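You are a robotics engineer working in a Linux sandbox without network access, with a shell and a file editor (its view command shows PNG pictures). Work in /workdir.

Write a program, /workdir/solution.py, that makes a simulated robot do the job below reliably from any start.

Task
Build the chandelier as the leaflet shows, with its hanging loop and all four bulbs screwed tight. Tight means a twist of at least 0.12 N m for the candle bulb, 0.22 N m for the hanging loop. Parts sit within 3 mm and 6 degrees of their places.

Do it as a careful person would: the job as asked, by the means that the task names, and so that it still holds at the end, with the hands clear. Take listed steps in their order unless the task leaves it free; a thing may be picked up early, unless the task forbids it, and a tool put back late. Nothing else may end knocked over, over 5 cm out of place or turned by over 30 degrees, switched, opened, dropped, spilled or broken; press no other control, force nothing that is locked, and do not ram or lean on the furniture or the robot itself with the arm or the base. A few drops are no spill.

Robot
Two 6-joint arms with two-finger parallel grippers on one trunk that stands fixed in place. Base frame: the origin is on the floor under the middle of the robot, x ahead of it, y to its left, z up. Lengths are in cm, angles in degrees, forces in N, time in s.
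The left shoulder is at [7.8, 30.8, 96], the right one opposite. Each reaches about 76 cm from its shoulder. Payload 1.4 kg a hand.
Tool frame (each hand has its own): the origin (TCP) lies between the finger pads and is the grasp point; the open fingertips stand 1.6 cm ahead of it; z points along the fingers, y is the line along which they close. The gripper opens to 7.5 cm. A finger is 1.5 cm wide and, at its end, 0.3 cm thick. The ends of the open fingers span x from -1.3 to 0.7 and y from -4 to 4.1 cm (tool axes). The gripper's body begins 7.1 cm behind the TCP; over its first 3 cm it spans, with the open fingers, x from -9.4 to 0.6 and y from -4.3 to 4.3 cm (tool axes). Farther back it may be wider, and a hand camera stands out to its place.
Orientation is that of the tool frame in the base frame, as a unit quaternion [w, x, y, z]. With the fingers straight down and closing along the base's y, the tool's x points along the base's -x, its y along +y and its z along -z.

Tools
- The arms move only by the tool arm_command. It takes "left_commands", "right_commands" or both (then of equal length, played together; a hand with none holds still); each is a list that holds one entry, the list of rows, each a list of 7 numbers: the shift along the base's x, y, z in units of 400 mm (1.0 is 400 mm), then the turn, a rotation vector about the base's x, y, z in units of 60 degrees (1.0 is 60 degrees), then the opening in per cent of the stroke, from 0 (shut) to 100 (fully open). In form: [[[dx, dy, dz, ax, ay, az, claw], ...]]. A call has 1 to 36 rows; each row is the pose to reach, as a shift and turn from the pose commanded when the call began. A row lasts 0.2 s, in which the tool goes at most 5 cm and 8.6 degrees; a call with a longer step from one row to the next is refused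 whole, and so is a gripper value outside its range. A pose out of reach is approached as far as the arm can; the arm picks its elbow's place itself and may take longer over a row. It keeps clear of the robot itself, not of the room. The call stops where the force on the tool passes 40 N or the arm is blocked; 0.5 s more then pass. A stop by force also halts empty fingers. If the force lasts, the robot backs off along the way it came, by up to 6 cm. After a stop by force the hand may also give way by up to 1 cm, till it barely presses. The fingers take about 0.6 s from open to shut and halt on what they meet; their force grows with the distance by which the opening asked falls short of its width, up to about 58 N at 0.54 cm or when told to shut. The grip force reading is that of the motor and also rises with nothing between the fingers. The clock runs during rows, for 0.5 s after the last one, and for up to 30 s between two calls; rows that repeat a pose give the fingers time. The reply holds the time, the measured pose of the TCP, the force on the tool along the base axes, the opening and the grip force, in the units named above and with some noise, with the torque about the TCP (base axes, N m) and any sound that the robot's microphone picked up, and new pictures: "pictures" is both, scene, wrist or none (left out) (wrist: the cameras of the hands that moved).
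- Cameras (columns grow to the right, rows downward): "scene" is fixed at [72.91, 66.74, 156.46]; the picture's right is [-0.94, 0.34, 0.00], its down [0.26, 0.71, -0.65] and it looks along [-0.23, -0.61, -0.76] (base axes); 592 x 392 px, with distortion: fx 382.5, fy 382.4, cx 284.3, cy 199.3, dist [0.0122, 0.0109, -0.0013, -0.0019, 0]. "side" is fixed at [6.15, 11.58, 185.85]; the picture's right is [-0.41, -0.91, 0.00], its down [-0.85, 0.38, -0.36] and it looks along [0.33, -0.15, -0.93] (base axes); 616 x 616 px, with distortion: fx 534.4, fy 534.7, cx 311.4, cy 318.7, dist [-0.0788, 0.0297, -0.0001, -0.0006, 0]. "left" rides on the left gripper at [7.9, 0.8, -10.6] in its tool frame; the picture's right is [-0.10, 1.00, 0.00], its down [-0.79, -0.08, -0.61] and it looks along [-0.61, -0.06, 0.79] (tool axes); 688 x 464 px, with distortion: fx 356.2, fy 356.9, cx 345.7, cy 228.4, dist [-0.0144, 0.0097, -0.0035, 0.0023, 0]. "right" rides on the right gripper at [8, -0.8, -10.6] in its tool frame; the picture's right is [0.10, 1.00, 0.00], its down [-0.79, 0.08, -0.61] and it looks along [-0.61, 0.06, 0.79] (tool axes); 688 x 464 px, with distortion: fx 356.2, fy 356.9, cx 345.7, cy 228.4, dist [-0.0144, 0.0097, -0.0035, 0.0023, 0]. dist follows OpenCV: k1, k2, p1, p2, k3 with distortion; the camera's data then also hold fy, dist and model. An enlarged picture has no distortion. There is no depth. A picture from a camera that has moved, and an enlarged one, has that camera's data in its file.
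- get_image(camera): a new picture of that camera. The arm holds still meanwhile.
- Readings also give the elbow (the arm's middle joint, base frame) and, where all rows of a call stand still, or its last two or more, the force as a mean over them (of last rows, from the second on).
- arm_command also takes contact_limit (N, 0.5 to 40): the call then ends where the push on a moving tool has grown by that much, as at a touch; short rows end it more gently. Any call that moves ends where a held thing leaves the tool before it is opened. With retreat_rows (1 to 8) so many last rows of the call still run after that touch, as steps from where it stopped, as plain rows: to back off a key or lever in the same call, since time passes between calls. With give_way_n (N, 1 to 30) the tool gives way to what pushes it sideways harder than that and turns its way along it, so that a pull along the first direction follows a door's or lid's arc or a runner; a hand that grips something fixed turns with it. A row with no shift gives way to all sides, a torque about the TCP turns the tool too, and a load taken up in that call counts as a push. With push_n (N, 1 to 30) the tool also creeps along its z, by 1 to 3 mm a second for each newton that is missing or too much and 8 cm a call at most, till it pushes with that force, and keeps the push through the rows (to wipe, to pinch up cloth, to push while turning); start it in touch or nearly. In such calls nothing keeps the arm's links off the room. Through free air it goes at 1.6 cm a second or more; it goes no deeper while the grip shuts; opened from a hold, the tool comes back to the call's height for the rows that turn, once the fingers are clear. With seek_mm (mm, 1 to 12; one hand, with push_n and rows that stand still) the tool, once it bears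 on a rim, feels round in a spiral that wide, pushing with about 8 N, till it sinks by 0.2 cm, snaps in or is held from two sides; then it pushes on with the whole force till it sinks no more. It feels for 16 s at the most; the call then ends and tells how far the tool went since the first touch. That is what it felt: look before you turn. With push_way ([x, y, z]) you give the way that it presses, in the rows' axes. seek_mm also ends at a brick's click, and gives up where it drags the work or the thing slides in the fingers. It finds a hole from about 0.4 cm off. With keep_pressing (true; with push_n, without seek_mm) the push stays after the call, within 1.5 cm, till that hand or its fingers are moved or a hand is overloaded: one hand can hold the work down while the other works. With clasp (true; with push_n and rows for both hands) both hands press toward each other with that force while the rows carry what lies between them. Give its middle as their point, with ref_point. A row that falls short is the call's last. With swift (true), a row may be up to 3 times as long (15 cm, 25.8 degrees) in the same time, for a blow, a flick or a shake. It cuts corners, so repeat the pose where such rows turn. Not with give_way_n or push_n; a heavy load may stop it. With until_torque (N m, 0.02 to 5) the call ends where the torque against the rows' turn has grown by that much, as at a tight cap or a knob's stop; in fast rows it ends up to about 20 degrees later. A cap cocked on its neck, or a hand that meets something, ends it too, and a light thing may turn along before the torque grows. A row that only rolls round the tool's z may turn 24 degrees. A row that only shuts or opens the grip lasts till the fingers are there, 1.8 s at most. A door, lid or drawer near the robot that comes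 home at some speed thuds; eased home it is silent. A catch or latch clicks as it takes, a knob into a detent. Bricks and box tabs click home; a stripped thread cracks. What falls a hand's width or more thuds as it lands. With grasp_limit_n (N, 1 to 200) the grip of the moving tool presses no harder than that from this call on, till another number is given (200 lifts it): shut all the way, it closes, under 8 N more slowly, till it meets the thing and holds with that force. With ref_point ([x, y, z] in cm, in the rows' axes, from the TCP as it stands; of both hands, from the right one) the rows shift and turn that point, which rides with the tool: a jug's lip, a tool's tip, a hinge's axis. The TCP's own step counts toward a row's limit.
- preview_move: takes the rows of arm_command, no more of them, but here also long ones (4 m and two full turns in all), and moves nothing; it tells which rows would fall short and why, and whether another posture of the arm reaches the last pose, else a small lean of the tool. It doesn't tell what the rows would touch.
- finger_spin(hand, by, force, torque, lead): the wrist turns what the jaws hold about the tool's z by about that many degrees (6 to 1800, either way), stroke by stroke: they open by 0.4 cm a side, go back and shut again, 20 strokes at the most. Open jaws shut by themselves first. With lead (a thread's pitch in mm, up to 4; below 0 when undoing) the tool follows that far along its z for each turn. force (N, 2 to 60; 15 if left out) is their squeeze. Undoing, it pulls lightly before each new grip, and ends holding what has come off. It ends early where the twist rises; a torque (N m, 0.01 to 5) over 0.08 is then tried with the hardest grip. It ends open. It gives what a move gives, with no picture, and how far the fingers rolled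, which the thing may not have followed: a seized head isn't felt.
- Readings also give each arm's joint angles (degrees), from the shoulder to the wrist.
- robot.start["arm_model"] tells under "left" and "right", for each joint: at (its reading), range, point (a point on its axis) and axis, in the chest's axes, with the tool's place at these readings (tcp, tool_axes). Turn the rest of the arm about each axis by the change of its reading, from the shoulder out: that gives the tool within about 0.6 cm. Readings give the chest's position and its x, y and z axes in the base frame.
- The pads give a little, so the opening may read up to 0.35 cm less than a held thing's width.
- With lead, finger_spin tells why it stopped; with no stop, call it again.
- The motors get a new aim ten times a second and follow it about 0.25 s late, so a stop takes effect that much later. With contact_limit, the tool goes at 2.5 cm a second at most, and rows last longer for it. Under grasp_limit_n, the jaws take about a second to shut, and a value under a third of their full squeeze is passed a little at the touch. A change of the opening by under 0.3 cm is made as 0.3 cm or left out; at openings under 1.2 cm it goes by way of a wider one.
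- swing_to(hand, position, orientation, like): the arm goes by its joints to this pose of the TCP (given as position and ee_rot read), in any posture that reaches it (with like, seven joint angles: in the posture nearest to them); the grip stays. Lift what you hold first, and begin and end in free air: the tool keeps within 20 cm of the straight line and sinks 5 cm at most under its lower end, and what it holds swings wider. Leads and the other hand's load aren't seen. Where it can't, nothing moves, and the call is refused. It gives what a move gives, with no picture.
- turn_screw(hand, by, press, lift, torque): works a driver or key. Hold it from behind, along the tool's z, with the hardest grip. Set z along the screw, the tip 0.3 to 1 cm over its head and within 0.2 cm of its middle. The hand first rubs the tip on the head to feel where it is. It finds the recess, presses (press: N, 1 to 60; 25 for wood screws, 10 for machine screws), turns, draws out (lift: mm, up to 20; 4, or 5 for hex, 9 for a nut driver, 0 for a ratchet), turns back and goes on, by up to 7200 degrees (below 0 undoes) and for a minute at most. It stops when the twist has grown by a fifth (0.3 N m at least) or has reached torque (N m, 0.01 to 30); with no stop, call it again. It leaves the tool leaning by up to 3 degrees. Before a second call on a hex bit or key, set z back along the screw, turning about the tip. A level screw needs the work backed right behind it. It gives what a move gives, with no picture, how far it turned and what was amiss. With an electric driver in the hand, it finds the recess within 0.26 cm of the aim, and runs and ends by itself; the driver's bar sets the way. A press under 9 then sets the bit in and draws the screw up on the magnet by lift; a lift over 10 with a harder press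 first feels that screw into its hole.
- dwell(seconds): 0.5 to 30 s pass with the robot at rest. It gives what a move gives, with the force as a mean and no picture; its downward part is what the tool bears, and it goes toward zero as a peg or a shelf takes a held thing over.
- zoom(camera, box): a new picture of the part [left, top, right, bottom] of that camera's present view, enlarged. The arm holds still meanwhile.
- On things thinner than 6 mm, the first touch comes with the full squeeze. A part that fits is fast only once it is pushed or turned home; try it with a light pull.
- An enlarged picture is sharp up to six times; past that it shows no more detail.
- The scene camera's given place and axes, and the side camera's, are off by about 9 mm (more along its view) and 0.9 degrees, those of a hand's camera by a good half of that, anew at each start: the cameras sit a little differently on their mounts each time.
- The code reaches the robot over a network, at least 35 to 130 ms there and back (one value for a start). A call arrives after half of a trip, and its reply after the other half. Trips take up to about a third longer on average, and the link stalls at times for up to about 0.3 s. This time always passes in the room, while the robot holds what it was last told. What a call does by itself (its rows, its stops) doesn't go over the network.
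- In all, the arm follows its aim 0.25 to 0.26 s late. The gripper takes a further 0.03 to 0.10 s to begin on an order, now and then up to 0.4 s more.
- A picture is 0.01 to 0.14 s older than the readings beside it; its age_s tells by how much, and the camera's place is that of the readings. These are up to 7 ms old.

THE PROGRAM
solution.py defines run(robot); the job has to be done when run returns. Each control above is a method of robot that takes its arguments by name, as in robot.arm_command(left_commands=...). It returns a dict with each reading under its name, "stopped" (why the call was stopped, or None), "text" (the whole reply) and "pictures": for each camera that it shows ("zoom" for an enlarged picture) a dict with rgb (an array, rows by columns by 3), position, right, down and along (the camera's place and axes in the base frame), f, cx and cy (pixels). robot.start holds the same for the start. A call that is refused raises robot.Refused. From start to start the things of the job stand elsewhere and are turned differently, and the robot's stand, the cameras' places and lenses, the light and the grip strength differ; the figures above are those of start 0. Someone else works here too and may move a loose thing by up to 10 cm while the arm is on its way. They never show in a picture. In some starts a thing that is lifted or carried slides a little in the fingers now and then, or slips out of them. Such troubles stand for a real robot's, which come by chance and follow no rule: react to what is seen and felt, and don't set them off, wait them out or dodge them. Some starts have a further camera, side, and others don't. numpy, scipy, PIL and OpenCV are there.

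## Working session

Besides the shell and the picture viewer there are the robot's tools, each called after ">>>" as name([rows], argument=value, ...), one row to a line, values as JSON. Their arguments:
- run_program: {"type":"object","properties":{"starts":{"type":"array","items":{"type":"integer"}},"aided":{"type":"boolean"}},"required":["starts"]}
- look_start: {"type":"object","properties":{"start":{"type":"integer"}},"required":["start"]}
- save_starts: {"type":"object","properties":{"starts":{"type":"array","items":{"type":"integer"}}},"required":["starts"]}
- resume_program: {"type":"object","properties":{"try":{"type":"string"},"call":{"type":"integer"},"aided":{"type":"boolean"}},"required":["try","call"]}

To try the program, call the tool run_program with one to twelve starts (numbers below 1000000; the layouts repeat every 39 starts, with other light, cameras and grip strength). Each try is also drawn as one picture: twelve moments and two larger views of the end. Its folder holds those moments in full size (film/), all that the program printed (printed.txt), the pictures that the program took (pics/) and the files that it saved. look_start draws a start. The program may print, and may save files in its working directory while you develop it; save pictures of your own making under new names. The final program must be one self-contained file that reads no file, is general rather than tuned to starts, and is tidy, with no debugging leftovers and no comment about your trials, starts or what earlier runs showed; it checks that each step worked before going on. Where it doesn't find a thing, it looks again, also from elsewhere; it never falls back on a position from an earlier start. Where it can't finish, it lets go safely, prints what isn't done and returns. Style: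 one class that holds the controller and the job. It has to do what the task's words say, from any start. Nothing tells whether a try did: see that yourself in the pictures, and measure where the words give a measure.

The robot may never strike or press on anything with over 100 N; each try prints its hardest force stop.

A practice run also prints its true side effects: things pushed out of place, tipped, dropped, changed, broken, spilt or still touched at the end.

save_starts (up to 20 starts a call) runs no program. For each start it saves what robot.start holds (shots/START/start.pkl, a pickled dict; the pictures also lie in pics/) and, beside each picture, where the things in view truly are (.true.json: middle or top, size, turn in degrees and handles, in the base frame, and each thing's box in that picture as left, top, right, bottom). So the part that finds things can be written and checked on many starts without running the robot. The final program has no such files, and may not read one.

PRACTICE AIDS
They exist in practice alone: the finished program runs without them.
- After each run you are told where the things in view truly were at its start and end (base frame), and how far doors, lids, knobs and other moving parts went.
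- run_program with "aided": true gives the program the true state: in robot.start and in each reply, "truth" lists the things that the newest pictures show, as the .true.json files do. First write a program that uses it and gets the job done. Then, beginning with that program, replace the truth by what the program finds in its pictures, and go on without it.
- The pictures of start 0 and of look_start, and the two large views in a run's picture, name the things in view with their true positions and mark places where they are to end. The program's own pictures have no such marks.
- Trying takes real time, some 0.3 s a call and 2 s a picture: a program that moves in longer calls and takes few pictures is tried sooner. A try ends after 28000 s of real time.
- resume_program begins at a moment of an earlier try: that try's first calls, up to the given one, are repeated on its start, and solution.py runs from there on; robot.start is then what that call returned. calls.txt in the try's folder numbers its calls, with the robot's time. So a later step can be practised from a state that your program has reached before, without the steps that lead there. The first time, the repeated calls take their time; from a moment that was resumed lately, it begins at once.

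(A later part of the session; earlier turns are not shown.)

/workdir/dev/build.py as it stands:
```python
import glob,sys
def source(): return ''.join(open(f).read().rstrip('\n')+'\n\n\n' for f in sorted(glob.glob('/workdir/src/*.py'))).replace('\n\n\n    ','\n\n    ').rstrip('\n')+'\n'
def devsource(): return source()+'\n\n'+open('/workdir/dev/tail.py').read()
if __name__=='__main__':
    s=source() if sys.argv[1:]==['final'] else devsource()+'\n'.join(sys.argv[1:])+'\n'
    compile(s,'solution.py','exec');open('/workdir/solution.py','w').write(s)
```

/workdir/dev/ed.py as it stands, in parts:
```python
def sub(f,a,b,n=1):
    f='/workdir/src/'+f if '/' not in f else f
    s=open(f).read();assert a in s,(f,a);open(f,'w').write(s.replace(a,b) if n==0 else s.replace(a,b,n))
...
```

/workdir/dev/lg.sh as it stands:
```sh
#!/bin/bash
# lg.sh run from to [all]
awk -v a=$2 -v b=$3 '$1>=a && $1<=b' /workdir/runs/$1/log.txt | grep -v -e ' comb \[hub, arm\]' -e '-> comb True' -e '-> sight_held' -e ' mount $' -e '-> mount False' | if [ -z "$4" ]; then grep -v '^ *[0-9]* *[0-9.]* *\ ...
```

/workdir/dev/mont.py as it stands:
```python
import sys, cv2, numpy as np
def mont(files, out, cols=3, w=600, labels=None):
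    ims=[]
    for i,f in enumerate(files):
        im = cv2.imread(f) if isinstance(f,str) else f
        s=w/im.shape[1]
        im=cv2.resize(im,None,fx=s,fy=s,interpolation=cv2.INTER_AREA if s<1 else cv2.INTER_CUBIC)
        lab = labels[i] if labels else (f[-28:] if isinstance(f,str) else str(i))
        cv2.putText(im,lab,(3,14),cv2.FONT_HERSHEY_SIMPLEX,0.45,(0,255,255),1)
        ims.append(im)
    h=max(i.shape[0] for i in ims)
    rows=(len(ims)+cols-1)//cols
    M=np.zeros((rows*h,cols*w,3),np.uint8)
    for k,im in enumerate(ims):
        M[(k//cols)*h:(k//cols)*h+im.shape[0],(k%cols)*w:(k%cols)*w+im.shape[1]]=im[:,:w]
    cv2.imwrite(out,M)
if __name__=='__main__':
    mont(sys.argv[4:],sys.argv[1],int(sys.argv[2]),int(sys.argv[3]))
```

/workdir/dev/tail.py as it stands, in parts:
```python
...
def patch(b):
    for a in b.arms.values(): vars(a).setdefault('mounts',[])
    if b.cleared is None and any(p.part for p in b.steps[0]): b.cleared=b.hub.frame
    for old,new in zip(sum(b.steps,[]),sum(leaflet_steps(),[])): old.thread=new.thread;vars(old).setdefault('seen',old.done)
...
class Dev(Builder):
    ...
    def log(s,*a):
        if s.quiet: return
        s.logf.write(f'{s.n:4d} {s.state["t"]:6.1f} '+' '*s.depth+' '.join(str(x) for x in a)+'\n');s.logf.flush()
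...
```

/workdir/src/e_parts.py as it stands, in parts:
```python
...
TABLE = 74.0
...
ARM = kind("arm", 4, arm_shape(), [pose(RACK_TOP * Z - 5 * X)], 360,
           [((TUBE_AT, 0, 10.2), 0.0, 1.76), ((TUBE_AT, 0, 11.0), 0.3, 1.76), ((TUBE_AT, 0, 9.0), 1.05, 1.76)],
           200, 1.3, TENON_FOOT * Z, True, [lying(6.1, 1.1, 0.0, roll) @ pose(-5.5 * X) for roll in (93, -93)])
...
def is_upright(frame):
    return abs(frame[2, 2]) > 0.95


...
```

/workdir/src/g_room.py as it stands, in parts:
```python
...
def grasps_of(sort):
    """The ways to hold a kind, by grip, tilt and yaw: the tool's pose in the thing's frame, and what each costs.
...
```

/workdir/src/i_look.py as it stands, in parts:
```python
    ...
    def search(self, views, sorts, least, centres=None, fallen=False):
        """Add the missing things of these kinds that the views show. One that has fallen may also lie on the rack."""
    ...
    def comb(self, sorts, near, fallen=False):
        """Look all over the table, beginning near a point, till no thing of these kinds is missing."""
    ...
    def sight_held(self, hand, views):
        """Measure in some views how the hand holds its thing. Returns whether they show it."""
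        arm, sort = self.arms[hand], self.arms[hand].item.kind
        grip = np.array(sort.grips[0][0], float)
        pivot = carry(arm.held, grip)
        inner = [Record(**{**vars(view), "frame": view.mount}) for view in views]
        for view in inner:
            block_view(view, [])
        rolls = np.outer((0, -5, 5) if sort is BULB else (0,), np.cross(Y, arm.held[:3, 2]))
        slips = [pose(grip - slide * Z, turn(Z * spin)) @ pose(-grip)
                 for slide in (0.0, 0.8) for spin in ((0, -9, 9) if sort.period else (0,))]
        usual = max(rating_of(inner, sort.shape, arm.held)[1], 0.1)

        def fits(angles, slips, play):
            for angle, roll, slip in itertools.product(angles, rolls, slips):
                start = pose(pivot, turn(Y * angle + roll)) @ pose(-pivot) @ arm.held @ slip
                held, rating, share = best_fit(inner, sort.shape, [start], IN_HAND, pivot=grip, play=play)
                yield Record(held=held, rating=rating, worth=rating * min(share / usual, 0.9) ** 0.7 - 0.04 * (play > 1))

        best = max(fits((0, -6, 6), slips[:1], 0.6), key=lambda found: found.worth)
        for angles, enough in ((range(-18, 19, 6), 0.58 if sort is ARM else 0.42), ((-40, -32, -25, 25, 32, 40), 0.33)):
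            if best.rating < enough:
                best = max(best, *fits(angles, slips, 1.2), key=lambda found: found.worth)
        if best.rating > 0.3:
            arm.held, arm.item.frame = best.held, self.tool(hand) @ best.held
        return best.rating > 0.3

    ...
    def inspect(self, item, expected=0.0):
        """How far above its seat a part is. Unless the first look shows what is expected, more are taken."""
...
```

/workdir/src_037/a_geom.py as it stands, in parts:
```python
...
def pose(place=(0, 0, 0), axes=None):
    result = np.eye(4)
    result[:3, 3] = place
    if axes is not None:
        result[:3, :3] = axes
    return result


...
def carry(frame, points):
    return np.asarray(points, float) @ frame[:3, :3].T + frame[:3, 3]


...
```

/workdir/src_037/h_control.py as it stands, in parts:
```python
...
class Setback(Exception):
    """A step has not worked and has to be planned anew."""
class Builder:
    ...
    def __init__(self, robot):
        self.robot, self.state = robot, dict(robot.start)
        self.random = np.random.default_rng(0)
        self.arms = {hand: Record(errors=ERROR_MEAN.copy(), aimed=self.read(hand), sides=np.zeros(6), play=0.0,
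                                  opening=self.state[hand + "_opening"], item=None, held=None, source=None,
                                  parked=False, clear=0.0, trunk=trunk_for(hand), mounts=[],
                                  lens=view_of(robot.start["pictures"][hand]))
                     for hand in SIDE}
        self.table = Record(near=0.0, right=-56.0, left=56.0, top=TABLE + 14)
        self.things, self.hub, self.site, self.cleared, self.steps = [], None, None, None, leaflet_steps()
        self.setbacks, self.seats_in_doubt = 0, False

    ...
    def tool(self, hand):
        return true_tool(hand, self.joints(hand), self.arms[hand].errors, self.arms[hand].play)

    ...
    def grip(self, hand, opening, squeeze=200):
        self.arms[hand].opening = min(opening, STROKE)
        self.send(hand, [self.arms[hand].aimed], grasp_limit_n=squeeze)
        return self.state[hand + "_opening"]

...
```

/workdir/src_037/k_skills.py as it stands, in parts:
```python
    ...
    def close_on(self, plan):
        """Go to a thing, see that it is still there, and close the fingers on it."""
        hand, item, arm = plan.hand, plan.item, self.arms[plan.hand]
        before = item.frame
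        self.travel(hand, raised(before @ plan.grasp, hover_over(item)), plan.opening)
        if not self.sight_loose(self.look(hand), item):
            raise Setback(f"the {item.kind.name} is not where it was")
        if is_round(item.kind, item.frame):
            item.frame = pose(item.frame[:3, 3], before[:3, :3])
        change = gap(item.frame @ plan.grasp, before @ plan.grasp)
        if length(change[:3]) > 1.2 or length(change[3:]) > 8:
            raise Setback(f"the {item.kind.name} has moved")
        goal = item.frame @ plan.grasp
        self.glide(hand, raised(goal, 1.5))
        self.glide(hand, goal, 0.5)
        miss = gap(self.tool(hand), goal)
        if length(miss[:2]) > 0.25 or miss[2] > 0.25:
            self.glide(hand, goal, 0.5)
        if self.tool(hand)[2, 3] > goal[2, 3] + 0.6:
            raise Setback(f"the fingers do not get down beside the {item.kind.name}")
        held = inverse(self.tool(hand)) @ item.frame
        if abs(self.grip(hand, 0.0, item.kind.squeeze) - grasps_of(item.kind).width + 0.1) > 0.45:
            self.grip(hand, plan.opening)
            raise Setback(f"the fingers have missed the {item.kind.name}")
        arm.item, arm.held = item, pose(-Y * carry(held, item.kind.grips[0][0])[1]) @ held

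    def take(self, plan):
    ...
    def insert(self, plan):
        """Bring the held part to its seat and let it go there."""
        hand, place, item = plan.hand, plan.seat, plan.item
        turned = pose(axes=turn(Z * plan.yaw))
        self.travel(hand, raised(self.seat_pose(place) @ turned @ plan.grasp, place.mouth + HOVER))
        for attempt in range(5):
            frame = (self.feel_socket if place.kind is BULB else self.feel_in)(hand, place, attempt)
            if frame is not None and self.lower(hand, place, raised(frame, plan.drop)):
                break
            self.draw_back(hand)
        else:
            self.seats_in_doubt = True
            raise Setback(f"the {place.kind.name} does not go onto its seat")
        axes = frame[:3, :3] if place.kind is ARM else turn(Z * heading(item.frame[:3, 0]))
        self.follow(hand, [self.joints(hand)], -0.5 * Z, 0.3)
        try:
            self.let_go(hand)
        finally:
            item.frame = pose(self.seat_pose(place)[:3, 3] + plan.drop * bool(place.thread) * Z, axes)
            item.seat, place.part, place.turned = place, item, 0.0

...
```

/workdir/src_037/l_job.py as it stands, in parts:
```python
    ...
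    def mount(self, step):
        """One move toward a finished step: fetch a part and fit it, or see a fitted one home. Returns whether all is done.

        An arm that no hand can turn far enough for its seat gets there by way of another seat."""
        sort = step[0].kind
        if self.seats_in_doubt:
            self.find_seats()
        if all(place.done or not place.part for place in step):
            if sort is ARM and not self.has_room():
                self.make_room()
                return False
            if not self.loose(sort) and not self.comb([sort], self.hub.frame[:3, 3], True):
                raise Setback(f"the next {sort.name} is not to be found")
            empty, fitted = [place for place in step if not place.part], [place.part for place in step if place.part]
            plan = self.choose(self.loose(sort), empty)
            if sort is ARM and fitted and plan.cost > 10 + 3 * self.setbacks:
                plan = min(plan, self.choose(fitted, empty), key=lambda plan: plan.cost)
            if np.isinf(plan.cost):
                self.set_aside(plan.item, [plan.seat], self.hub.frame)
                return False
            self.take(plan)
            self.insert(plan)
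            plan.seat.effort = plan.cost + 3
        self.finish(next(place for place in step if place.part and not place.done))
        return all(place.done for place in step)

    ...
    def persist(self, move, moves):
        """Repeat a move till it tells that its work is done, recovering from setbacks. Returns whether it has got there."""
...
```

```bash
cd /workdir/dev; W=200 ./lg.sh 038_start187 100 700 | grep -v -e " fit " -e "-> grip" | cut -c1-190 | head -120
```

```text
 106 237.2 comb [arm] [45. 26. 74.] True
 108 240.6 mount
 108 240.6 -> choose {cost=2.08 item=arm@[28.73 25.92 80.7] seat=seat:arm-90 hand=left grasp=<[9.6 . 10.2] tilt 23 yaw 75> opening=4.16 drop=0.00 yaw=0.00} 
 108 240.6 take
 110 246.4 -> sight_loose True arm@[28.73 25.92 80.69] .79 
 114 253.2 insert
 115 259.8 feel_in
 117 259.8 -> aim_at <[36.15 -.88 74.14] tilt 0 yaw -46> cpu .7
 120 262.1 -> aim_at <[36.19 -.89 74.2] tilt 0 yaw -46> 
 122 266.2 tip [-.13 . -.51]
 124 269.9 tip [.1 -.26 .06]
 125 273.7 tip [-.08 .04 -1.14]
 125 273.7 -> feel_in <[36.1 -.86 74.2] tilt 0 yaw -46> cpu 1.3
 125 273.7 lower
 125 273.7 tip [. . .92]
 125 273.7 rock
 125 273.7 tip [. . .92]
 126 278.3 tip [-.01 . -.18]
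 126 278.3 tip [-.01 . -.18]
 126 278.3 -> lower True 
 129 283.0 finish
 129 283.0 inspect
 130 283.0 -> height_of .02 
 130 283.0 -> inspect .02 
 130 283.0 mount
 130 283.0 -> choose {cost=inf item=arm@[49.44 25.08 76.34] seat=seat:arm180} 
 130 283.0 -> choose {cost=5.80 item=arm@[39.54 -4.38 80.12] seat=seat:arm180 hand=right grasp=<[9.6 . 10.2] tilt 8 yaw -90> opening=4.16 drop=0.00 yaw=0.00} cpu .6
 130 283.0 take
 133 295.9 -> sight_loose True arm@[39.48 -4.33 80.11] .71 
 136 300.7 rock
 136 300.7 tip [. . -2.46]
 138 307.2 insert
 139 312.4 feel_in
 141 312.4 -> aim_at <[31.88 -.67 74.12] tilt 0 yaw -135> 
 144 314.6 -> aim_at <[31.79 -.73 74.07] tilt 0 yaw -135> cpu .6
 146 318.7 tip [-.04 .05 .09]
 148 321.9 tip [-.02 -.12 .22]
 150 325.1 tip [-.17 -.12 .21]
 151 328.9 tip [.08 .04 -.7]
 151 328.9 -> feel_in <[31.87 -.69 74.07] tilt 0 yaw -135> cpu 1.3
 151 328.9 lower
 151 328.9 tip [. . 1.36]
 151 328.9 rock
 151 328.9 tip [. . 1.36]
 152 333.6 tip [.13 -.14 -.02]
 152 333.6 tip [.13 -.14 -.02]
 152 333.6 -> lower True 
 155 338.0 finish
 155 338.0 inspect
 156 338.0 -> height_of -.08 
 156 338.0 -> inspect -.08 cpu .5
 156 338.0 mount
 156 338.0 -> choose {cost=inf item=arm@[49.44 25.08 76.34] seat=seat:arm-90} 
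 156 338.0 -> choose {cost=5.16 item=arm@[28.45 7.05 80.1] seat=seat:arm-90 hand=left grasp=<[9.6 . 10.2] tilt 23 yaw 75> opening=4.16 drop=0.00 yaw=0.00} cpu .9
 156 338.0 take
 159 347.5 -> sight_loose True arm@[28.46 6.99 80.08] .69 
 162 352.4 rock
 162 352.4 tip [. . -2.46]
 164 358.9 insert
 165 368.1 feel_in
 167 368.1 -> aim_at <[36.13 -.89 74.12] tilt 0 yaw -46> cpu .7
 170 370.5 -> aim_at <[36.18 -.9 74.16] tilt 0 yaw -46> cpu 3.0
 172 377.4 tip [-.05 -.3 -.06]
 173 381.2 tip [-.15 .43 -.87]
 173 381.2 -> feel_in <[36.03 -.48 74.16] tilt 0 yaw -46> cpu 3.9
 173 381.2 lower
 173 381.2 tip [. . 1.19]
 173 381.2 rock
 173 381.2 tip [. . 1.19]
 174 385.9 tip [.17 -.19 .93]
 174 385.9 rock
 174 385.9 tip [.17 -.19 .93]
 175 390.5 tip [.27 -.14 .89]
 175 390.5 -> lower False 
 176 391.9 feel_in
 178 391.9 -> aim_at <[36.21 -.8 74.17] tilt 0 yaw -45> cpu .6
 181 394.5 -> aim_at <[36.13 -.87 74.16] tilt 0 yaw -45> cpu .5
 183 398.3 tip [-.17 -.41 -.69]
 184 402.1 tip [-.14 .45 -.89]
 184 402.1 -> feel_in <[36. -.42 74.16] tilt 0 yaw -45> cpu 1.4
 184 402.1 lower
 184 402.1 tip [. . 1.17]
 184 402.1 rock
 184 402.1 tip [. . 1.17]
 185 406.8 tip [.25 -.12 .92]
 185 406.8 rock
 185 406.8 tip [.25 -.12 .92]
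 186 411.4 tip [.33 -.15 .87]
 186 411.4 -> lower False 
 187 412.8 feel_in
 189 412.8 -> aim_at <[36.2 -.81 74.17] tilt 0 yaw -45> cpu .7
 192 415.4 -> aim_at <[36.19 -.86 74.18] tilt 0 yaw -45> cpu .6
 194 419.8 tip [-.19 -.24 -.83]
 195 423.6 tip [-.15 .65 -.78]
 195 423.6 -> feel_in <[36.04 -.2 74.18] tilt 0 yaw -45> cpu 1.6
 195 423.6 lower
 195 423.6 tip [. . 1.28]
 195 423.6 rock
 195 423.6 tip [. . 1.28]
 196 428.2 tip [.32 -.12 1.]
 196 428.2 rock
 196 428.2 tip [.32 -.12 1.]
 197 432.9 tip [.43 -.01 .99]
 197 432.9 -> lower False 
 198 434.3 feel_in
 200 434.3 -> aim_at <[36.22 -.77 74.14] tilt 0 yaw -45> 
 203 436.5 -> aim_at <[36.21 -.88 74.19] tilt 0 yaw -45> cpu .6
 205 440.7 tip [-.17 -.34 -.61]
 206 444.5 tip [.03 .51 -.52]
 207 445.7 feel_in
 209 445.7 -> aim_at <[36.1 -.92 74.25] tilt 0 yaw -46> 
 212 448.0 -> aim_at <[36.19 -.86 74.14] tilt 0 yaw -46> cpu .6
 214 452.4 tip [-.15 -.24 -.53]
 215 456.2 tip [.03 .52 -.59]
 216 457.6 -> insert SETBACK the arm does not go onto its seat cpu 11.6
 216 457.6 -> mount SETBACK the arm does not go onto its seat cpu 12.9
 216 457.6 PRINT Setback: the arm does not go onto its seat.
 217 458.4 insert
 218 467.7 feel_in
 220 467.7 -> aim_at <[31.75 3.48 74.22] tilt 0 yaw 134> cpu 2.2
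```

```bash
cd /workdir/dev; W=200 ./lg.sh 038_start187 156 184 all | cut -c1-190 | head -70; ls ../runs/038_start187/*.jpg | head -30 | xargs -n1 basename | tr '\n' ' '; cd ..; python dev/mont.py /tmp/m.png 1 1376 runs/038_start187/v0167_aim_at.jpg runs/038_start187/v0170_aim_at.jpg runs/038_start187/v0181_aim_at.jpg
```

```text
 156 338.0 fit sight_base .72 share .43 [.02 .06 .12 .1 .02 .04]
 156 338.0 fit height_of .72 share .93 [.07 .03 -.08 .11 .04 .15]
 156 338.0 -> height_of -.08 
 156 338.0 -> inspect -.08 cpu .5
 156 338.0 mount
 156 338.0 -> choose {cost=inf item=arm@[49.44 25.08 76.34] seat=seat:arm-90} 
 156 338.0 -> choose {cost=5.16 item=arm@[28.45 7.05 80.1] seat=seat:arm-90 hand=left grasp=<[9.6 . 10.2] tilt 23 yaw 75> opening=4.16 drop=0.00 yaw=0.00} cpu .9
 156 338.0 take
 157 343.7 . r 17 [17.28 -41.49 103.79] miss [-. .15 -.17 .39 .08 .01] [2. 1. -.] op 2.98
 158 347.5 . l 16 [25.14 10.27 89.11] miss [-.05 -.07 .11 .25 .14 -.04] [2. 1. .] op 4.18
 159 347.5 -> sight_loose True arm@[28.46 6.99 80.08] .69 
 160 349.4 . l 5 [25.09 10.2 85.76] miss [-.02 .01 .08 -.03 .34 -.14] [-1. -. 3.] op 4.18
 161 351.2 . l 6 [25.08 10.25 84.1] miss [-.06 .03 -.08 .14 .28 -.03] [-. 1. 2.] op 4.18
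 162 352.4 -> grip 1.68 
 162 352.4 rock
 162 352.4 tip [. . -2.46]
 163 357.1 . l 20 [25.33 10.12 86.75] miss [.17 -.14 .19 .04 -.61 -.12] F[. . .] [1. -. -3.] op 1.68 tip [.23 -.15 .26]
 164 358.9 . l 6 [25.51 10.03 91.73] miss [.19 -.07 -.1 .07 -.19 .01] [. . -5.] op 1.68 tip [.54 -.12 5.26]
 164 358.9 insert
 165 368.1 . l 33 [42.59 -7.56 88.26] miss [-.19 .02 . -.1 .38 .07] [2. -6. .] op 1.68 tip [3.65 -4.29 1.8]
 165 368.1 feel_in
 167 368.1 fit sight_held .58 share 1.23 [-.09 .09 .21 -1.08 -.65 .88]
 167 368.1 fit sight_base .70 share .89 [.06 -.12 .12 -.19 -.07 -.17]
 167 368.1 -> aim_at <[36.13 -.89 74.12] tilt 0 yaw -46> cpu .7
 168 370.5 . l 4 [42.74 -6.73 87.89] miss [-.21 .06 -.3 .45 .37 -.] [. -. -3.] op 1.68 tip [-.12 .03 .79]
 170 370.5 fit sight_held .62 share 1.39 [-.89 -. .52 .09 -5.43 .31]
 170 370.5 fit sight_base .70 share .94 [.06 -.04 .14 -.21 -.08 .22]
 170 370.5 -> aim_at <[36.18 -.9 74.16] tilt 0 yaw -46> cpu 3.0
 171 375.6 . l 6 [42.69 -6.79 88.82] miss [.05 .04 -.02 .07 .35 .01] [1. -3. -2.] op 1.68 tip [-.17 -.34 .52]
 172 377.4 . l 6 [42.6 -6.9 88.27] miss [.02 -.02 .13 -.17 .29 .07] F[-. -. -1.2] [3. -2. -1.] op 1.68 tip [-.05 -.3 -.06]
 172 377.4 tip [-.05 -.3 -.06]
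 173 381.2 . l 16 [42.54 -7.65 86.51] miss [.01 .29 -.38 1.1 .65 .11] F[. . -1.2] [-3. 7. -1.] op 1.68 tip [-.15 .43 -.87]
 173 381.2 tip [-.15 .43 -.87]
 173 381.2 -> feel_in <[36.03 -.48 74.16] tilt 0 yaw -46> cpu 3.9
 173 381.2 lower
 173 381.2 tip [. . 1.19]
 173 381.2 rock
 173 381.2 tip [. . 1.19]
 174 385.9 . l 20 [42.49 -7.57 86.58] miss [-.07 -.25 1.05 -.13 -.99 -.72] F[-. -. -2.5] [-2. 2. 4.] op 1.68 tip [.17 -.19 .93]
 174 385.9 tip [.17 -.19 .93]
 174 385.9 rock
 174 385.9 tip [.17 -.19 .93]
 175 390.5 . l 20 [42.59 -7.56 86.51] miss [-.06 -.32 .98 -.28 -.54 -.74] F[-. -. -2.5] [-6. 10. 4.] op 1.68 tip [.27 -.14 .89]
 175 390.5 tip [.27 -.14 .89]
 175 390.5 -> lower False 
 176 391.9 . l 4 [42.59 -7.77 88.71] miss [.01 -.2 .45 -.29 -.34 .04] [. 1. -2.] op 1.68 tip [.33 -.4 3.02]
 176 391.9 feel_in
 178 391.9 fit sight_held .60 share 1.34 [-. -.12 -.05 .41 -.19 .68]
 178 391.9 fit sight_base .70 share .87 [.04 .07 .18 -.12 -.05 .18]
 178 391.9 -> aim_at <[36.21 -.8 74.17] tilt 0 yaw -45> cpu .6
 179 394.5 . l 5 [42.63 -6.48 89.15] miss [-.11 .15 -.28 .48 .32 -.15] [7. -12. -1.] op 1.68 tip [. .16 .81]
 181 394.5 fit sight_held .63 share 1.35 [-.02 -.02 .03 .19 .24 -.06]
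 181 394.5 fit sight_base .68 share .90 [-.07 -.08 .17 -.19 .01 -.12]
 181 394.5 -> aim_at <[36.13 -.87 74.16] tilt 0 yaw -45> cpu .5
 182 396.5 . l 3 [42.6 -6.5 88.85] miss [-.22 .03 -.11 .55 .3 -.22] [-1. 3. -3.] op 1.68 tip [-.26 -.08 .47]
 183 398.3 . l 6 [42.59 -6.82 87.74] miss [-.07 -.13 -.52 -.24 .56 -.02] F[-. -. -1.2] [. 1. -.] op 1.68 tip [-.17 -.41 -.69]
 183 398.3 tip [-.17 -.41 -.69]
 184 402.1 . l 16 [42.53 -7.55 86.61] miss [. .3 -.39 .94 .76 .04] F[. . -1.2] [2. -2. .] op 1.68 tip [-.14 .45 -.89]
 184 402.1 tip [-.14 .45 -.89]
 184 402.1 -> feel_in <[36. -.42 74.16] tilt 0 yaw -45> cpu 1.4
 184 402.1 lower
 184 402.1 tip [. . 1.17]
 184 402.1 rock
 184 402.1 tip [. . 1.17]
v0110_sight_loose.jpg v0117_aim_at.jpg v0120_aim_at.jpg v0130_height_of.jpg v0133_sight_loose.jpg v0141_aim_at.jpg v0144_aim_at.jpg v0156_height_of.jpg v0159_sight_loose.jpg v0167_aim_at.jpg v0170_aim_at.jpg v0178_aim_at.jpg v0181_aim_at.jpg v0189_aim_at.jpg v0192_aim_at.jpg v0200_aim_at.jpg v0203_aim_at.jpg v0209_aim_at.jpg v0212_aim_at.jpg v0220_aim_at.jpg v0223_aim_at.jpg v0233_aim_at.jpg v0236_aim_at.jpg v0248_aim_at.jpg v0251_aim_at.jpg v0263_aim_at.jpg v0266_aim_at.jpg v0276_height_of.jpg v0278_sight_loose.jpg v0286_aim_at.jpg 
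```

View /tmp/m.png

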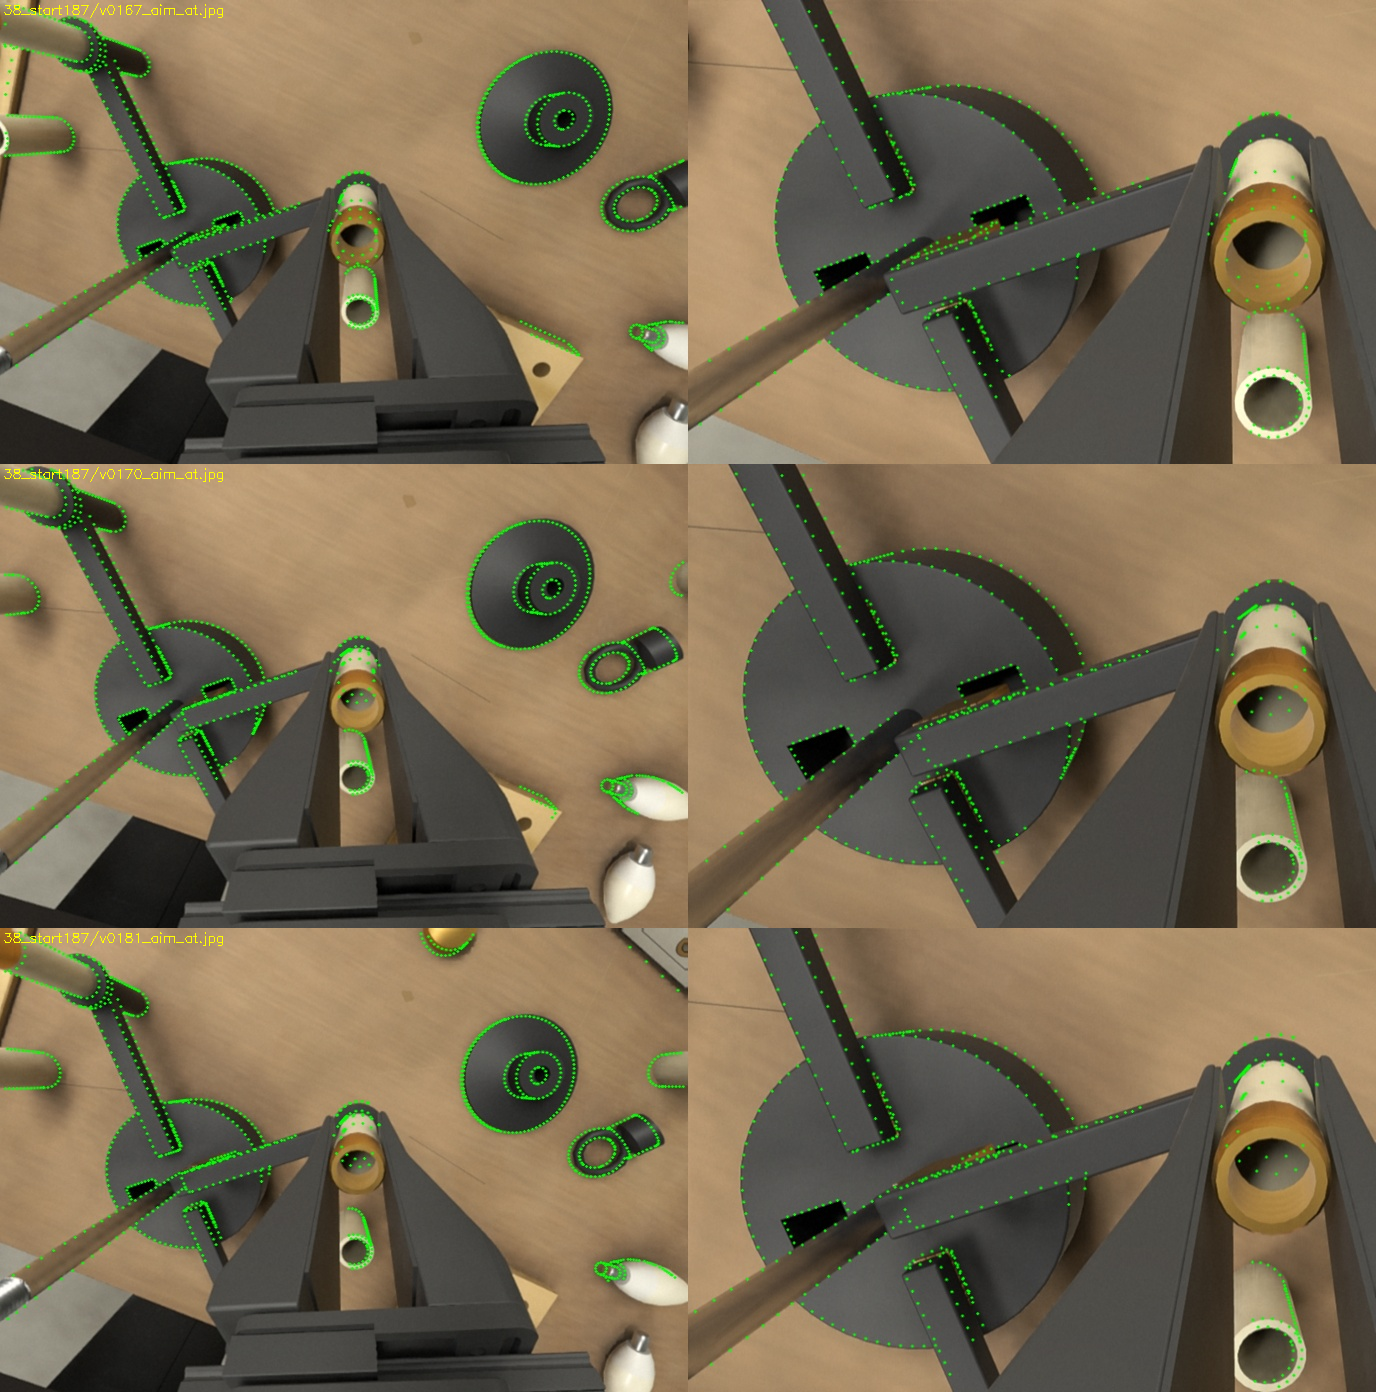

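```bash
cd /workdir; cat > /tmp/d.py <<'EOF'
import glob,re,numpy as np,collections
R=collections.defaultdict(list)
for d in sorted(glob.glob('runs/032_*')+glob.glob('runs/037_*')+glob.glob('runs/030_*')):
    kind=None
    for l in open(d+'/log.txt'):
        m=re.search(r'-> choose\w* \{cost=\S+ item=(\w+)@',l)
        if m: kind=m[1]
        m=re.search(r'fit sight_held (\S+) share (\S+) \[(.*)\]',l)
        if m:
            g=np.array(m[3].split(),float);R[kind].append(float(m[1]))
            if np.linalg.norm(g[:3])>0.7 or np.linalg.norm(g[3:])>7: print(d[5:],l.split()[0],kind,m[1],m[2],g.round(1)) if kind!='bulb' else 0
for k,v in R.items(): print(k,len(v),np.percentile(v,[0,2,10,50]).round(2))
EOF
python /tmp/d.py; for r in 032 037; do grep -c "does not go onto" runs/${r}_*/log.txt | tr '\n' ' '; done
```

```text
030_start28 170 arm 0.21 1.31 [-0.4 -0.1 -0.8 -0.4 -7.1  0.9]
030_start28 170 arm 0.27 1.25 [ 1.7  0.   6.8 -0.4 39.7 -0.1]
030_start28 173 arm 0.36 0.41 [-0.1  0.1  4.2  0.8 25.7 -0.9]
030_start28 178 arm 0.47 0.41 [ 0.7 -0.1  1.2  0.6  6.6  0.1]
030_start28 183 arm 0.60 0.40 [-0.5  0.1 -0.6  0.4 -3.3 -1. ]
030_start28 188 arm 0.44 0.58 [ 0.7 -0.   1.2 -0.2  6.   0.3]
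032_start36 260 column 0.65 1.28 [ 0.5 -0.   1.4  0.6 -0.9 -0.5]
032_start37 172 arm 0.74 1.48 [-0.6  0.1  0.7  0.5 -5.6  0.6]
032_start62 568 sleeve 0.66 1.00 [ 0.4  0.1  0.4 -0.1  7.3 -0.1]
037_start315 514 sleeve 0.49 0.79 [-0.5  0.  -0.6  0.3 -1.  -0.1]
037_start316 121 arm 0.55 1.52 [ 0.7  0.1 -0.1 -0.6  2.6  2.1]
037_start318 270 loop 0.56 1.76 [ 0.2  0.   0.  -9.7  7.2  4.6]
037_start334 249 arm 0.70 1.50 [ 1.4  0.1  0.4  0.2  6.5 -1.3]
cup 274 [0.5  0.52 0.57 0.62]
bulb 272 [0.24 0.35 0.4  0.54]
arm 369 [0.21 0.51 0.66 0.7 ]
cover 126 [0.7  0.71 0.76 0.82]
column 70 [0.45 0.5  0.63 0.73]
collar 69 [0.64 0.64 0.67 0.73]
loop 90 [0.46 0.49 0.54 0.62]
sleeve 277 [0.49 0.55 0.59 0.68]
runs/032_start32/log.txt:0 runs/032_start33/log.txt:0 runs/032_start34/log.txt:0 runs/032_start35/log.txt:3 runs/032_start36/log.txt:0 runs/032_start37/log.txt:0 runs/032_start38/log.txt:0 runs/032_start61/log.txt:0 runs/032_start62/log.txt:0 runs/032_start65/log.txt:0 runs/032_start67/log.txt:0 runs/032_start70/log.txt:0 runs/037_start312/log.txt:0 runs/037_start313/log.txt:0 runs/037_start314/log.txt:0 runs/037_start315/log.txt:0 runs/037_start316/log.txt:0 runs/037_start317/log.txt:0 runs/037_start318/log.txt:0 runs/037_start319/log.txt:0 runs/037_start320/log.txt:0 runs/037_start321/log.txt:0 runs/037_start334/log.txt:0 runs/037_start338/log.txt:0 
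```

```bash
cd /workdir/src; cat > /tmp/e.py <<'EOF'
from ed import *
sub('h_control.py','''item=None, held=None, source=None,
                                  parked=False,''','''item=None, held=None, gripped=None, source=None,
                                  wary=True, parked=False,''')
sub('h_control.py','self.setbacks, self.seats_in_doubt = 0, False','self.setbacks, self.seats_in_doubt, self.last_taken = 0, False, None')
sub('k_skills.py','''        arm.item, arm.held = item, pose(-Y * carry(held, item.kind.grips[0][0])[1]) @ held
''','''        arm.item, arm.wary, self.last_taken = item, True, item
        arm.held = arm.gripped = pose(-Y * carry(held, item.kind.grips[0][0])[1]) @ held
''')
sub('k_skills.py','''        """Bring the held part to its seat and let it go there."""
        hand, place, item = plan.hand, plan.seat, plan.item
''','''        """Bring the held part to its seat and let it go there.

        An arm's rings can be mistaken for one another; so if it misses twice, it is measured anew from its grip."""
        hand, place, item, arm = plan.hand, plan.seat, plan.item, self.arms[plan.hand]
''')
sub('k_skills.py','''        for attempt in range(5):
            frame = (self.feel_socket''','''        for attempt in range(5):
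            arm.wary = attempt not in (2, 3)
            if attempt == 2 and place.kind is ARM:
                arm.held, item.frame = arm.gripped, self.tool(hand) @ arm.gripped
            frame = (self.feel_socket''')
sub('i_look.py','''        for angles, enough in ((range(-18, 19, 6), 0.58 if sort is ARM else 0.42), ((-40, -32, -25, 25, 32, 40), 0.33)):
''','''        fair = 0.58 if sort is ARM and arm.wary else 0.42
        for angles, enough in ((range(-18, 19, 6), fair), ((-40, -32, -25, 25, 32, 40), 0.33)):
''')
sub('l_job.py','''            if sort is ARM and fitted and plan.cost > 10 + 3 * self.setbacks:
''','''            hard = np.isinf(plan.cost) and plan.item is self.last_taken
            if sort is ARM and fitted and (plan.cost > 10 + 3 * self.setbacks if is_upright(plan.item.frame) else hard):
''')
sub('/workdir/dev/tail.py',"    for a in b.arms.values(): vars(a).setdefault('mounts',[])\n","    for a in b.arms.values(): vars(a).setdefault('mounts',[]);vars(a).setdefault('wary',True);vars(a).setdefault('gripped',a.held)\n")
EOF
PYTHONPATH=/workdir/dev python /tmp/e.py; cd ..; cat > dev/exp3.py <<'EOF'
def _build(s):
    s.setbacks=0
    s.comb([ARM],np.array([45.,26,TABLE]),True)
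    print(s.persist(functools.partial(s.mount,s.steps[0]),6))
Dev.build=_build
_call=Dev.call
def _c(s,*a,**k):
    if s.n>230: raise RuntimeError('enough')
    return _call(s,*a,**k)
Dev.call=_c
EOF
python dev/build.py "$(cat dev/exp3.py)"
```

```text
(no output)
```

>>> resume_program(try="033_start187", call=106)

```text
start 187: the program ran to its end; ended at 368 s after 60 calls; force stops 0; side effects: none; picture: runs/039_start187/film.png
truly, at the start (base frame, cm): chandelier hub middle [45.6, -0.8, 83.2], turned 136.0 degrees; chandelier arm middle [28.5, 25.9, 80.7], turned 90.0 degrees; candle cup middle [50.9, 42.1, 74.8], turned 150.0 degrees; candle sleeve middle [56.8, -28.0, 76.6], turned -137.0 degrees; chandelier arm middle [33.7, 25.9, 80.7], turned 90.0 degrees; candle cup middle [42.7, 51.9, 74.8], turned -14.0 degrees; candle sleeve middle [35.5, 14.2, 76.6], turned -107.0 degrees; chandelier arm middle [38.9, 25.9, 80.7], turned 90.0 degrees; candle cup middle [34.3, 41.2, 74.8], turned 140.0 degrees; candle sleeve middle [61.8, -33.8, 76.6], turned 73.0 degrees; chandelier arm middle [44.1, 25.9, 80.7], turned 90.0 degrees; candle cup middle [59.5, 31.1, 74.8], turned -58.0 degrees; candle sleeve middle [34.6, -11.1, 76.6], turned -39.0 degrees; hub cover middle [51.0, -17.5, 75.5], turned 90.0 degrees; oak column middle [52.5, 11.6, 77.9], turned 93.0 degrees; brass collar middle [57.4, -7.3, 74.8], turned 41.0 degrees
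truly, at the end (base frame, cm): chandelier hub middle [33.8, 1.4, 83.2], turned 134.0 degrees; chandelier arm middle [39.3, -4.3, 80.1], turned -46.0 degrees; candle cup middle [50.9, 42.1, 74.8], turned 150.0 degrees; candle sleeve middle [56.8, -28.0, 76.6], turned -137.0 degrees; chandelier arm middle [28.2, 7.0, 80.1], turned 135.0 degrees; candle cup middle [42.7, 51.9, 74.8], turned -14.0 degrees; candle sleeve middle [35.5, 14.2, 76.6], turned -107.0 degrees; chandelier arm middle [39.4, 6.9, 80.1], turned 44.0 degrees; candle cup middle [34.3, 41.2, 74.8], turned 140.0 degrees; candle sleeve middle [61.8, -33.8, 76.6], turned 73.0 degrees; chandelier arm middle [28.1, -4.2, 80.1], turned -136.0 degrees; candle cup middle [59.5, 31.1, 74.8], turned -58.0 degrees; candle sleeve middle [34.6, -11.1, 76.6], turned -39.0 degrees; hub cover middle [51.0, -17.5, 75.5], turned 90.0 degrees; oak column middle [52.5, 11.6, 77.9], turned 93.0 degrees; brass collar middle [57.4, -7.3, 74.8], turned 41.0 degrees
True
calls 166 cpu 21 MB 274 seated 4
```

```bash
cd /workdir/dev; W=200 ./lg.sh 039_start187 130 700 all | cut -c1-190 | head -120
```

```text
 130 283.3 -> grip 2.98 
 131 285.1 . l 6 [42.96 -7.77 88.89] miss [.2 -.01 -.1 -.32 -.2 .04] [-4. 5. -1.] op 2.98
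 131 285.1 finish
 131 285.1 inspect
 132 285.1 fit sight_base .67 share .68 [-.08 .01 .09 -.06 .01 -.07]
 132 285.1 fit height_of .66 share .84 [-.02 .01 -.1 -.15 -.09 -.87]
 132 285.1 -> height_of -.10 
 132 285.1 -> inspect -.10 
 132 285.1 mount
 132 285.1 -> choose {cost=inf item=arm@[49.46 25.09 76.36] seat=seat:arm180} 
 132 285.1 -> choose_spot {cost=32.25 item=arm@[49.46 25.09 76.36] hand=left grasp=<[9.33 1.01 8.86] tilt 83 yaw -75> opening=4.16 holder=None goal=<[41.62 5.97 74.81] tilt 90 yaw 15>} cpu 1
 132 285.1 take
 133 302.0 . l 24 [52.09 29.44 82.37] miss [-.13 -.12 .25 .53 .38 -.04] [. -1. -1.] op 4.18
 134 302.0 -> sight_loose True arm@[49.37 25.2 76.23] .75 
 135 304.2 . l 6 [52.22 29.62 77.68] miss [.06 -.12 .11 .05 .04 .03] [-11. . 1.] op 4.18
 136 306.0 . l 6 [52.07 29.63 76.03] miss [-.09 -.02 -.03 .05 .49 .15] [-1. -. 3.] op 4.18
 137 307.0 -> grip 1.67 
 138 309.4 . l 9 [52.26 29.61 85.3] miss [.19 .01 .04 -. -.44 -.01] [-5. -. -4.] op 1.67 tip [8.98 21.26 11.18]
 138 309.4 set_down
 139 313.6 . l 17 [52.64 -.52 80.14] miss [-.06 -.11 -.16 -.34 .13 .26] [-12. 10. -1.] op 1.67 tip [5.85 5.08 2.97]
 140 313.6 fit sight_held .78 share .53 [.02 .07 -.12 -.3 .49 .31]
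 141 315.5 . l 5 [52.63 -.02 76.74] miss [-.26 -. -.01 .09 .08 -.13] [-. . .] op 1.67 tip [5.74 5.45 -.25]
 142 317.3 . l 6 [52.88 -.21 76.24] miss [.06 -.08 .24 -.13 -.2 .05] F[-. -. -.8] [-6. 4. .] op 1.67 tip [6.06 5.33 -.82]
 143 319.8 -> grip 2.98 
 144 321.6 . l 6 [52.97 -.23 80.96] miss [.22 .16 .2 -. -.32 .26] [3. -2. -2.] op 2.98
 145 321.6 -> sight_loose True arm@[48. 1.12 75.04] .8 
 145 321.6 mount
 145 321.6 -> choose {cost=7.36 item=arm@[48. 1.12 75.04] seat=seat:arm180 hand=right grasp=<[9.6 .74 9.74] tilt 45 yaw -90> opening=4.16 drop=0.00 yaw=0.00} 
 145 321.6 take
 146 328.4 . l 28 [17.62 41.48 104.15] miss [.11 -. .19 .11 .19 -.17] [2. 2. 3.] op 2.98
 147 334.5 . r 27 [53.75 -1.28 80.65] miss [.41 -.06 .05 .27 -.25 -.34] [-12. -4. 1.] op 4.27
 148 334.5 -> sight_loose True arm@[47.81 1.14 75.05] .75 
 149 336.5 . r 5 [53.04 -1.32 77.37] miss [-.1 -.14 -.22 -.15 .17 -.22] [-. -1. 1.] op 4.27
 150 338.1 . r 5 [53.03 -1.23 76.08] miss [-.11 -.05 -.01 -.02 .54 .23] [-10. -4. 2.] op 4.27
 151 339.1 -> grip 1.67 
 152 341.3 . r 8 [52.93 -1.17 83.31] miss [-.09 -.2 -.27 -.05 .43 -.17] [. 1. -4.] op 1.67 tip [5.72 5.12 6.32]
 152 341.3 insert
 153 348.9 . r 27 [25.52 -8.03 87.85] miss [-.01 .02 .05 -.04 .18 .42] [-2. . .] op 1.65 tip [-4.34 .21 3.87]
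 153 348.9 feel_in
 155 348.9 fit sight_held .71 share 1.37 [-.03 .02 -.03 .09 -.12 -.01]
 155 348.9 fit sight_base .75 share .89 [.06 .04 .11 .08 .26 .15]
 155 348.9 -> aim_at <[31.92 -.76 74.12] tilt 0 yaw -135> 
 156 351.4 . r 6 [24.86 -7.99 86.24] miss [.01 .03 .17 -.3 .16 .75] [3. . -2.] op 1.65 tip [-.01 .21 1.1]
 158 351.4 fit sight_held .71 share 1.36 [.01 .02 .05 .15 -.07 -.28]
 158 351.4 fit sight_base .73 share .95 [.01 .05 .16 .09 .19 .14]
 158 351.4 -> aim_at <[31.95 -.72 74.17] tilt 0 yaw -135> 
 159 353.5 . r 4 [24.89 -8.04 85.8] miss [-.04 .01 .12 -.27 -.1 .37] [-. 1. .] op 1.65 tip [.31 -.11 .6]
 160 355.5 . r 7 [24.68 -7.99 85.05] miss [-.14 -.02 .08 .21 .46 -.24] F[-. -. -1.2] [-1. 1. 1.] op 1.65 tip [.07 -.03 -.16]
 160 355.5 tip [.07 -.03 -.16]
 161 359.3 . r 16 [25.67 -8.03 85.11] miss [.04 .01 -.2 -.16 -.12 .27] F[-. . -1.2] [-2. 1. -1.] op 1.65 tip [.03 .01 -.91]
 161 359.3 tip [.03 .01 -.91]
 161 359.3 -> feel_in <[31.97 -.71 74.17] tilt 0 yaw -135> cpu 1.1
 161 359.3 lower
 161 359.3 tip [. . 1.15]
 161 359.3 rock
 161 359.3 tip [. . 1.15]
 162 363.9 . r 20 [25.7 -8.03 83.85] miss [.02 .02 -.1 -.57 .04 .04] F[-. -. -2.5] [. 1. 2.] op 1.65 tip [.01 -.06 -.18]
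 162 363.9 tip [.01 -.06 -.18]
 162 363.9 tip [.01 -.06 -.18]
 162 363.9 -> lower True 
 163 365.1 . r 1 [25.61 -7.99 83.82] miss [-.03 -.02 -.03 .53 .05 -.08] F[-. -. -.5] [-3. . 1.] op 1.65 tip [.06 -.08 -.15]
 164 366.1 -> grip 2.96 
 165 368.0 . r 6 [25.69 -8.1 88.6] miss [.09 -.12 -.02 .12 -.02 .05] [-. -1. -3.] op 2.96
 165 368.0 finish
 165 368.0 inspect
 166 368.0 fit sight_base .71 share .55 [-.05 .01 .14 .12 .16 -.1]
 166 368.0 fit height_of .73 share .80 [-.01 .02 -.02 .15 -.05 -.14]
 166 368.0 -> height_of -.02 
 166 368.0 -> inspect -.02 
 166 368.0 -> mount True cpu 3.3
 166 368.0 PRINT True
 166 368.0 PRINT calls 166 cpu 21 MB 274 seated 4
```

```bash
cd /workdir; rm dev/resume.txt; cp -r src src_039; cat > dev/exp4.py <<'EOF'
_take=Dev.take
CHANCE={'arm':.25,'hub cover':.4,'oak column':.8,'brass collar':.6,'hanging loop':.7,'candle cup':.5,'candle sleeve':.85,'candle bulb':0}
def _t(s,plan):
    _take(s,plan)
    name=plan.item.kind.name
    if not s.dropped and s.cleared is not None and s.dice.uniform()<CHANCE[name]:
        s.dropped=True
        s.grip(plan.hand,grasps_of(plan.item.kind).width+0.5)
        raise Setback(f'TEST drop of {name}')
Dev.take=_t
def _finish(s,place,_f=Dev.finish):
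    s.dropped=False
    if place.thread:
        s.log('loop height',s.inspect(place.part,0.8));place.done=True;return
    _f(s,place)
Dev.finish=_finish
def _build(s):
    s.dropped=False;s.dice=np.random.default_rng(int(abs(sum(s.state['left_position']))*1000))
    s.persist(s.survey,3)
    def go(step):
        s.setbacks=0
        try: ok=s.persist(functools.partial(s.mount,step),30)
        except RuntimeError as e:
            if 'enough' in str(e): raise
            ok=False
        print('STEP',step[0].kind.name,ok,'at call',s.n);return ok
    go(s.steps[0])
    k=[i for i in s.dice.permutation(4) if s.steps[0][i].part][:2]
    all(go(step) for step in s.steps[1:5])
    go([s.steps[5][i] for i in k]) and go([s.steps[6][i] for i in k])
Dev.build=_build
_call=Dev.call
def _c(s,*a,**k):
    if s.n>560: raise RuntimeError('enough')
    return _call(s,*a,**k)
Dev.call=_c
EOF
python dev/build.py "$(cat dev/exp4.py)"; cd dev; (timeout 250 env PYTHONPATH=$PYTHONPATH:. python mock.py 1 & timeout 250 env PYTHONPATH=$PYTHONPATH:. python mock.py 8; wait)
```

```text
The chandelier is built.
1 calls 644 t 1391 pics 172 cpu 58 seated 20
The chandelier is built.
8 calls 651 t 1379 pics 167 cpu 72 seated 20
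```

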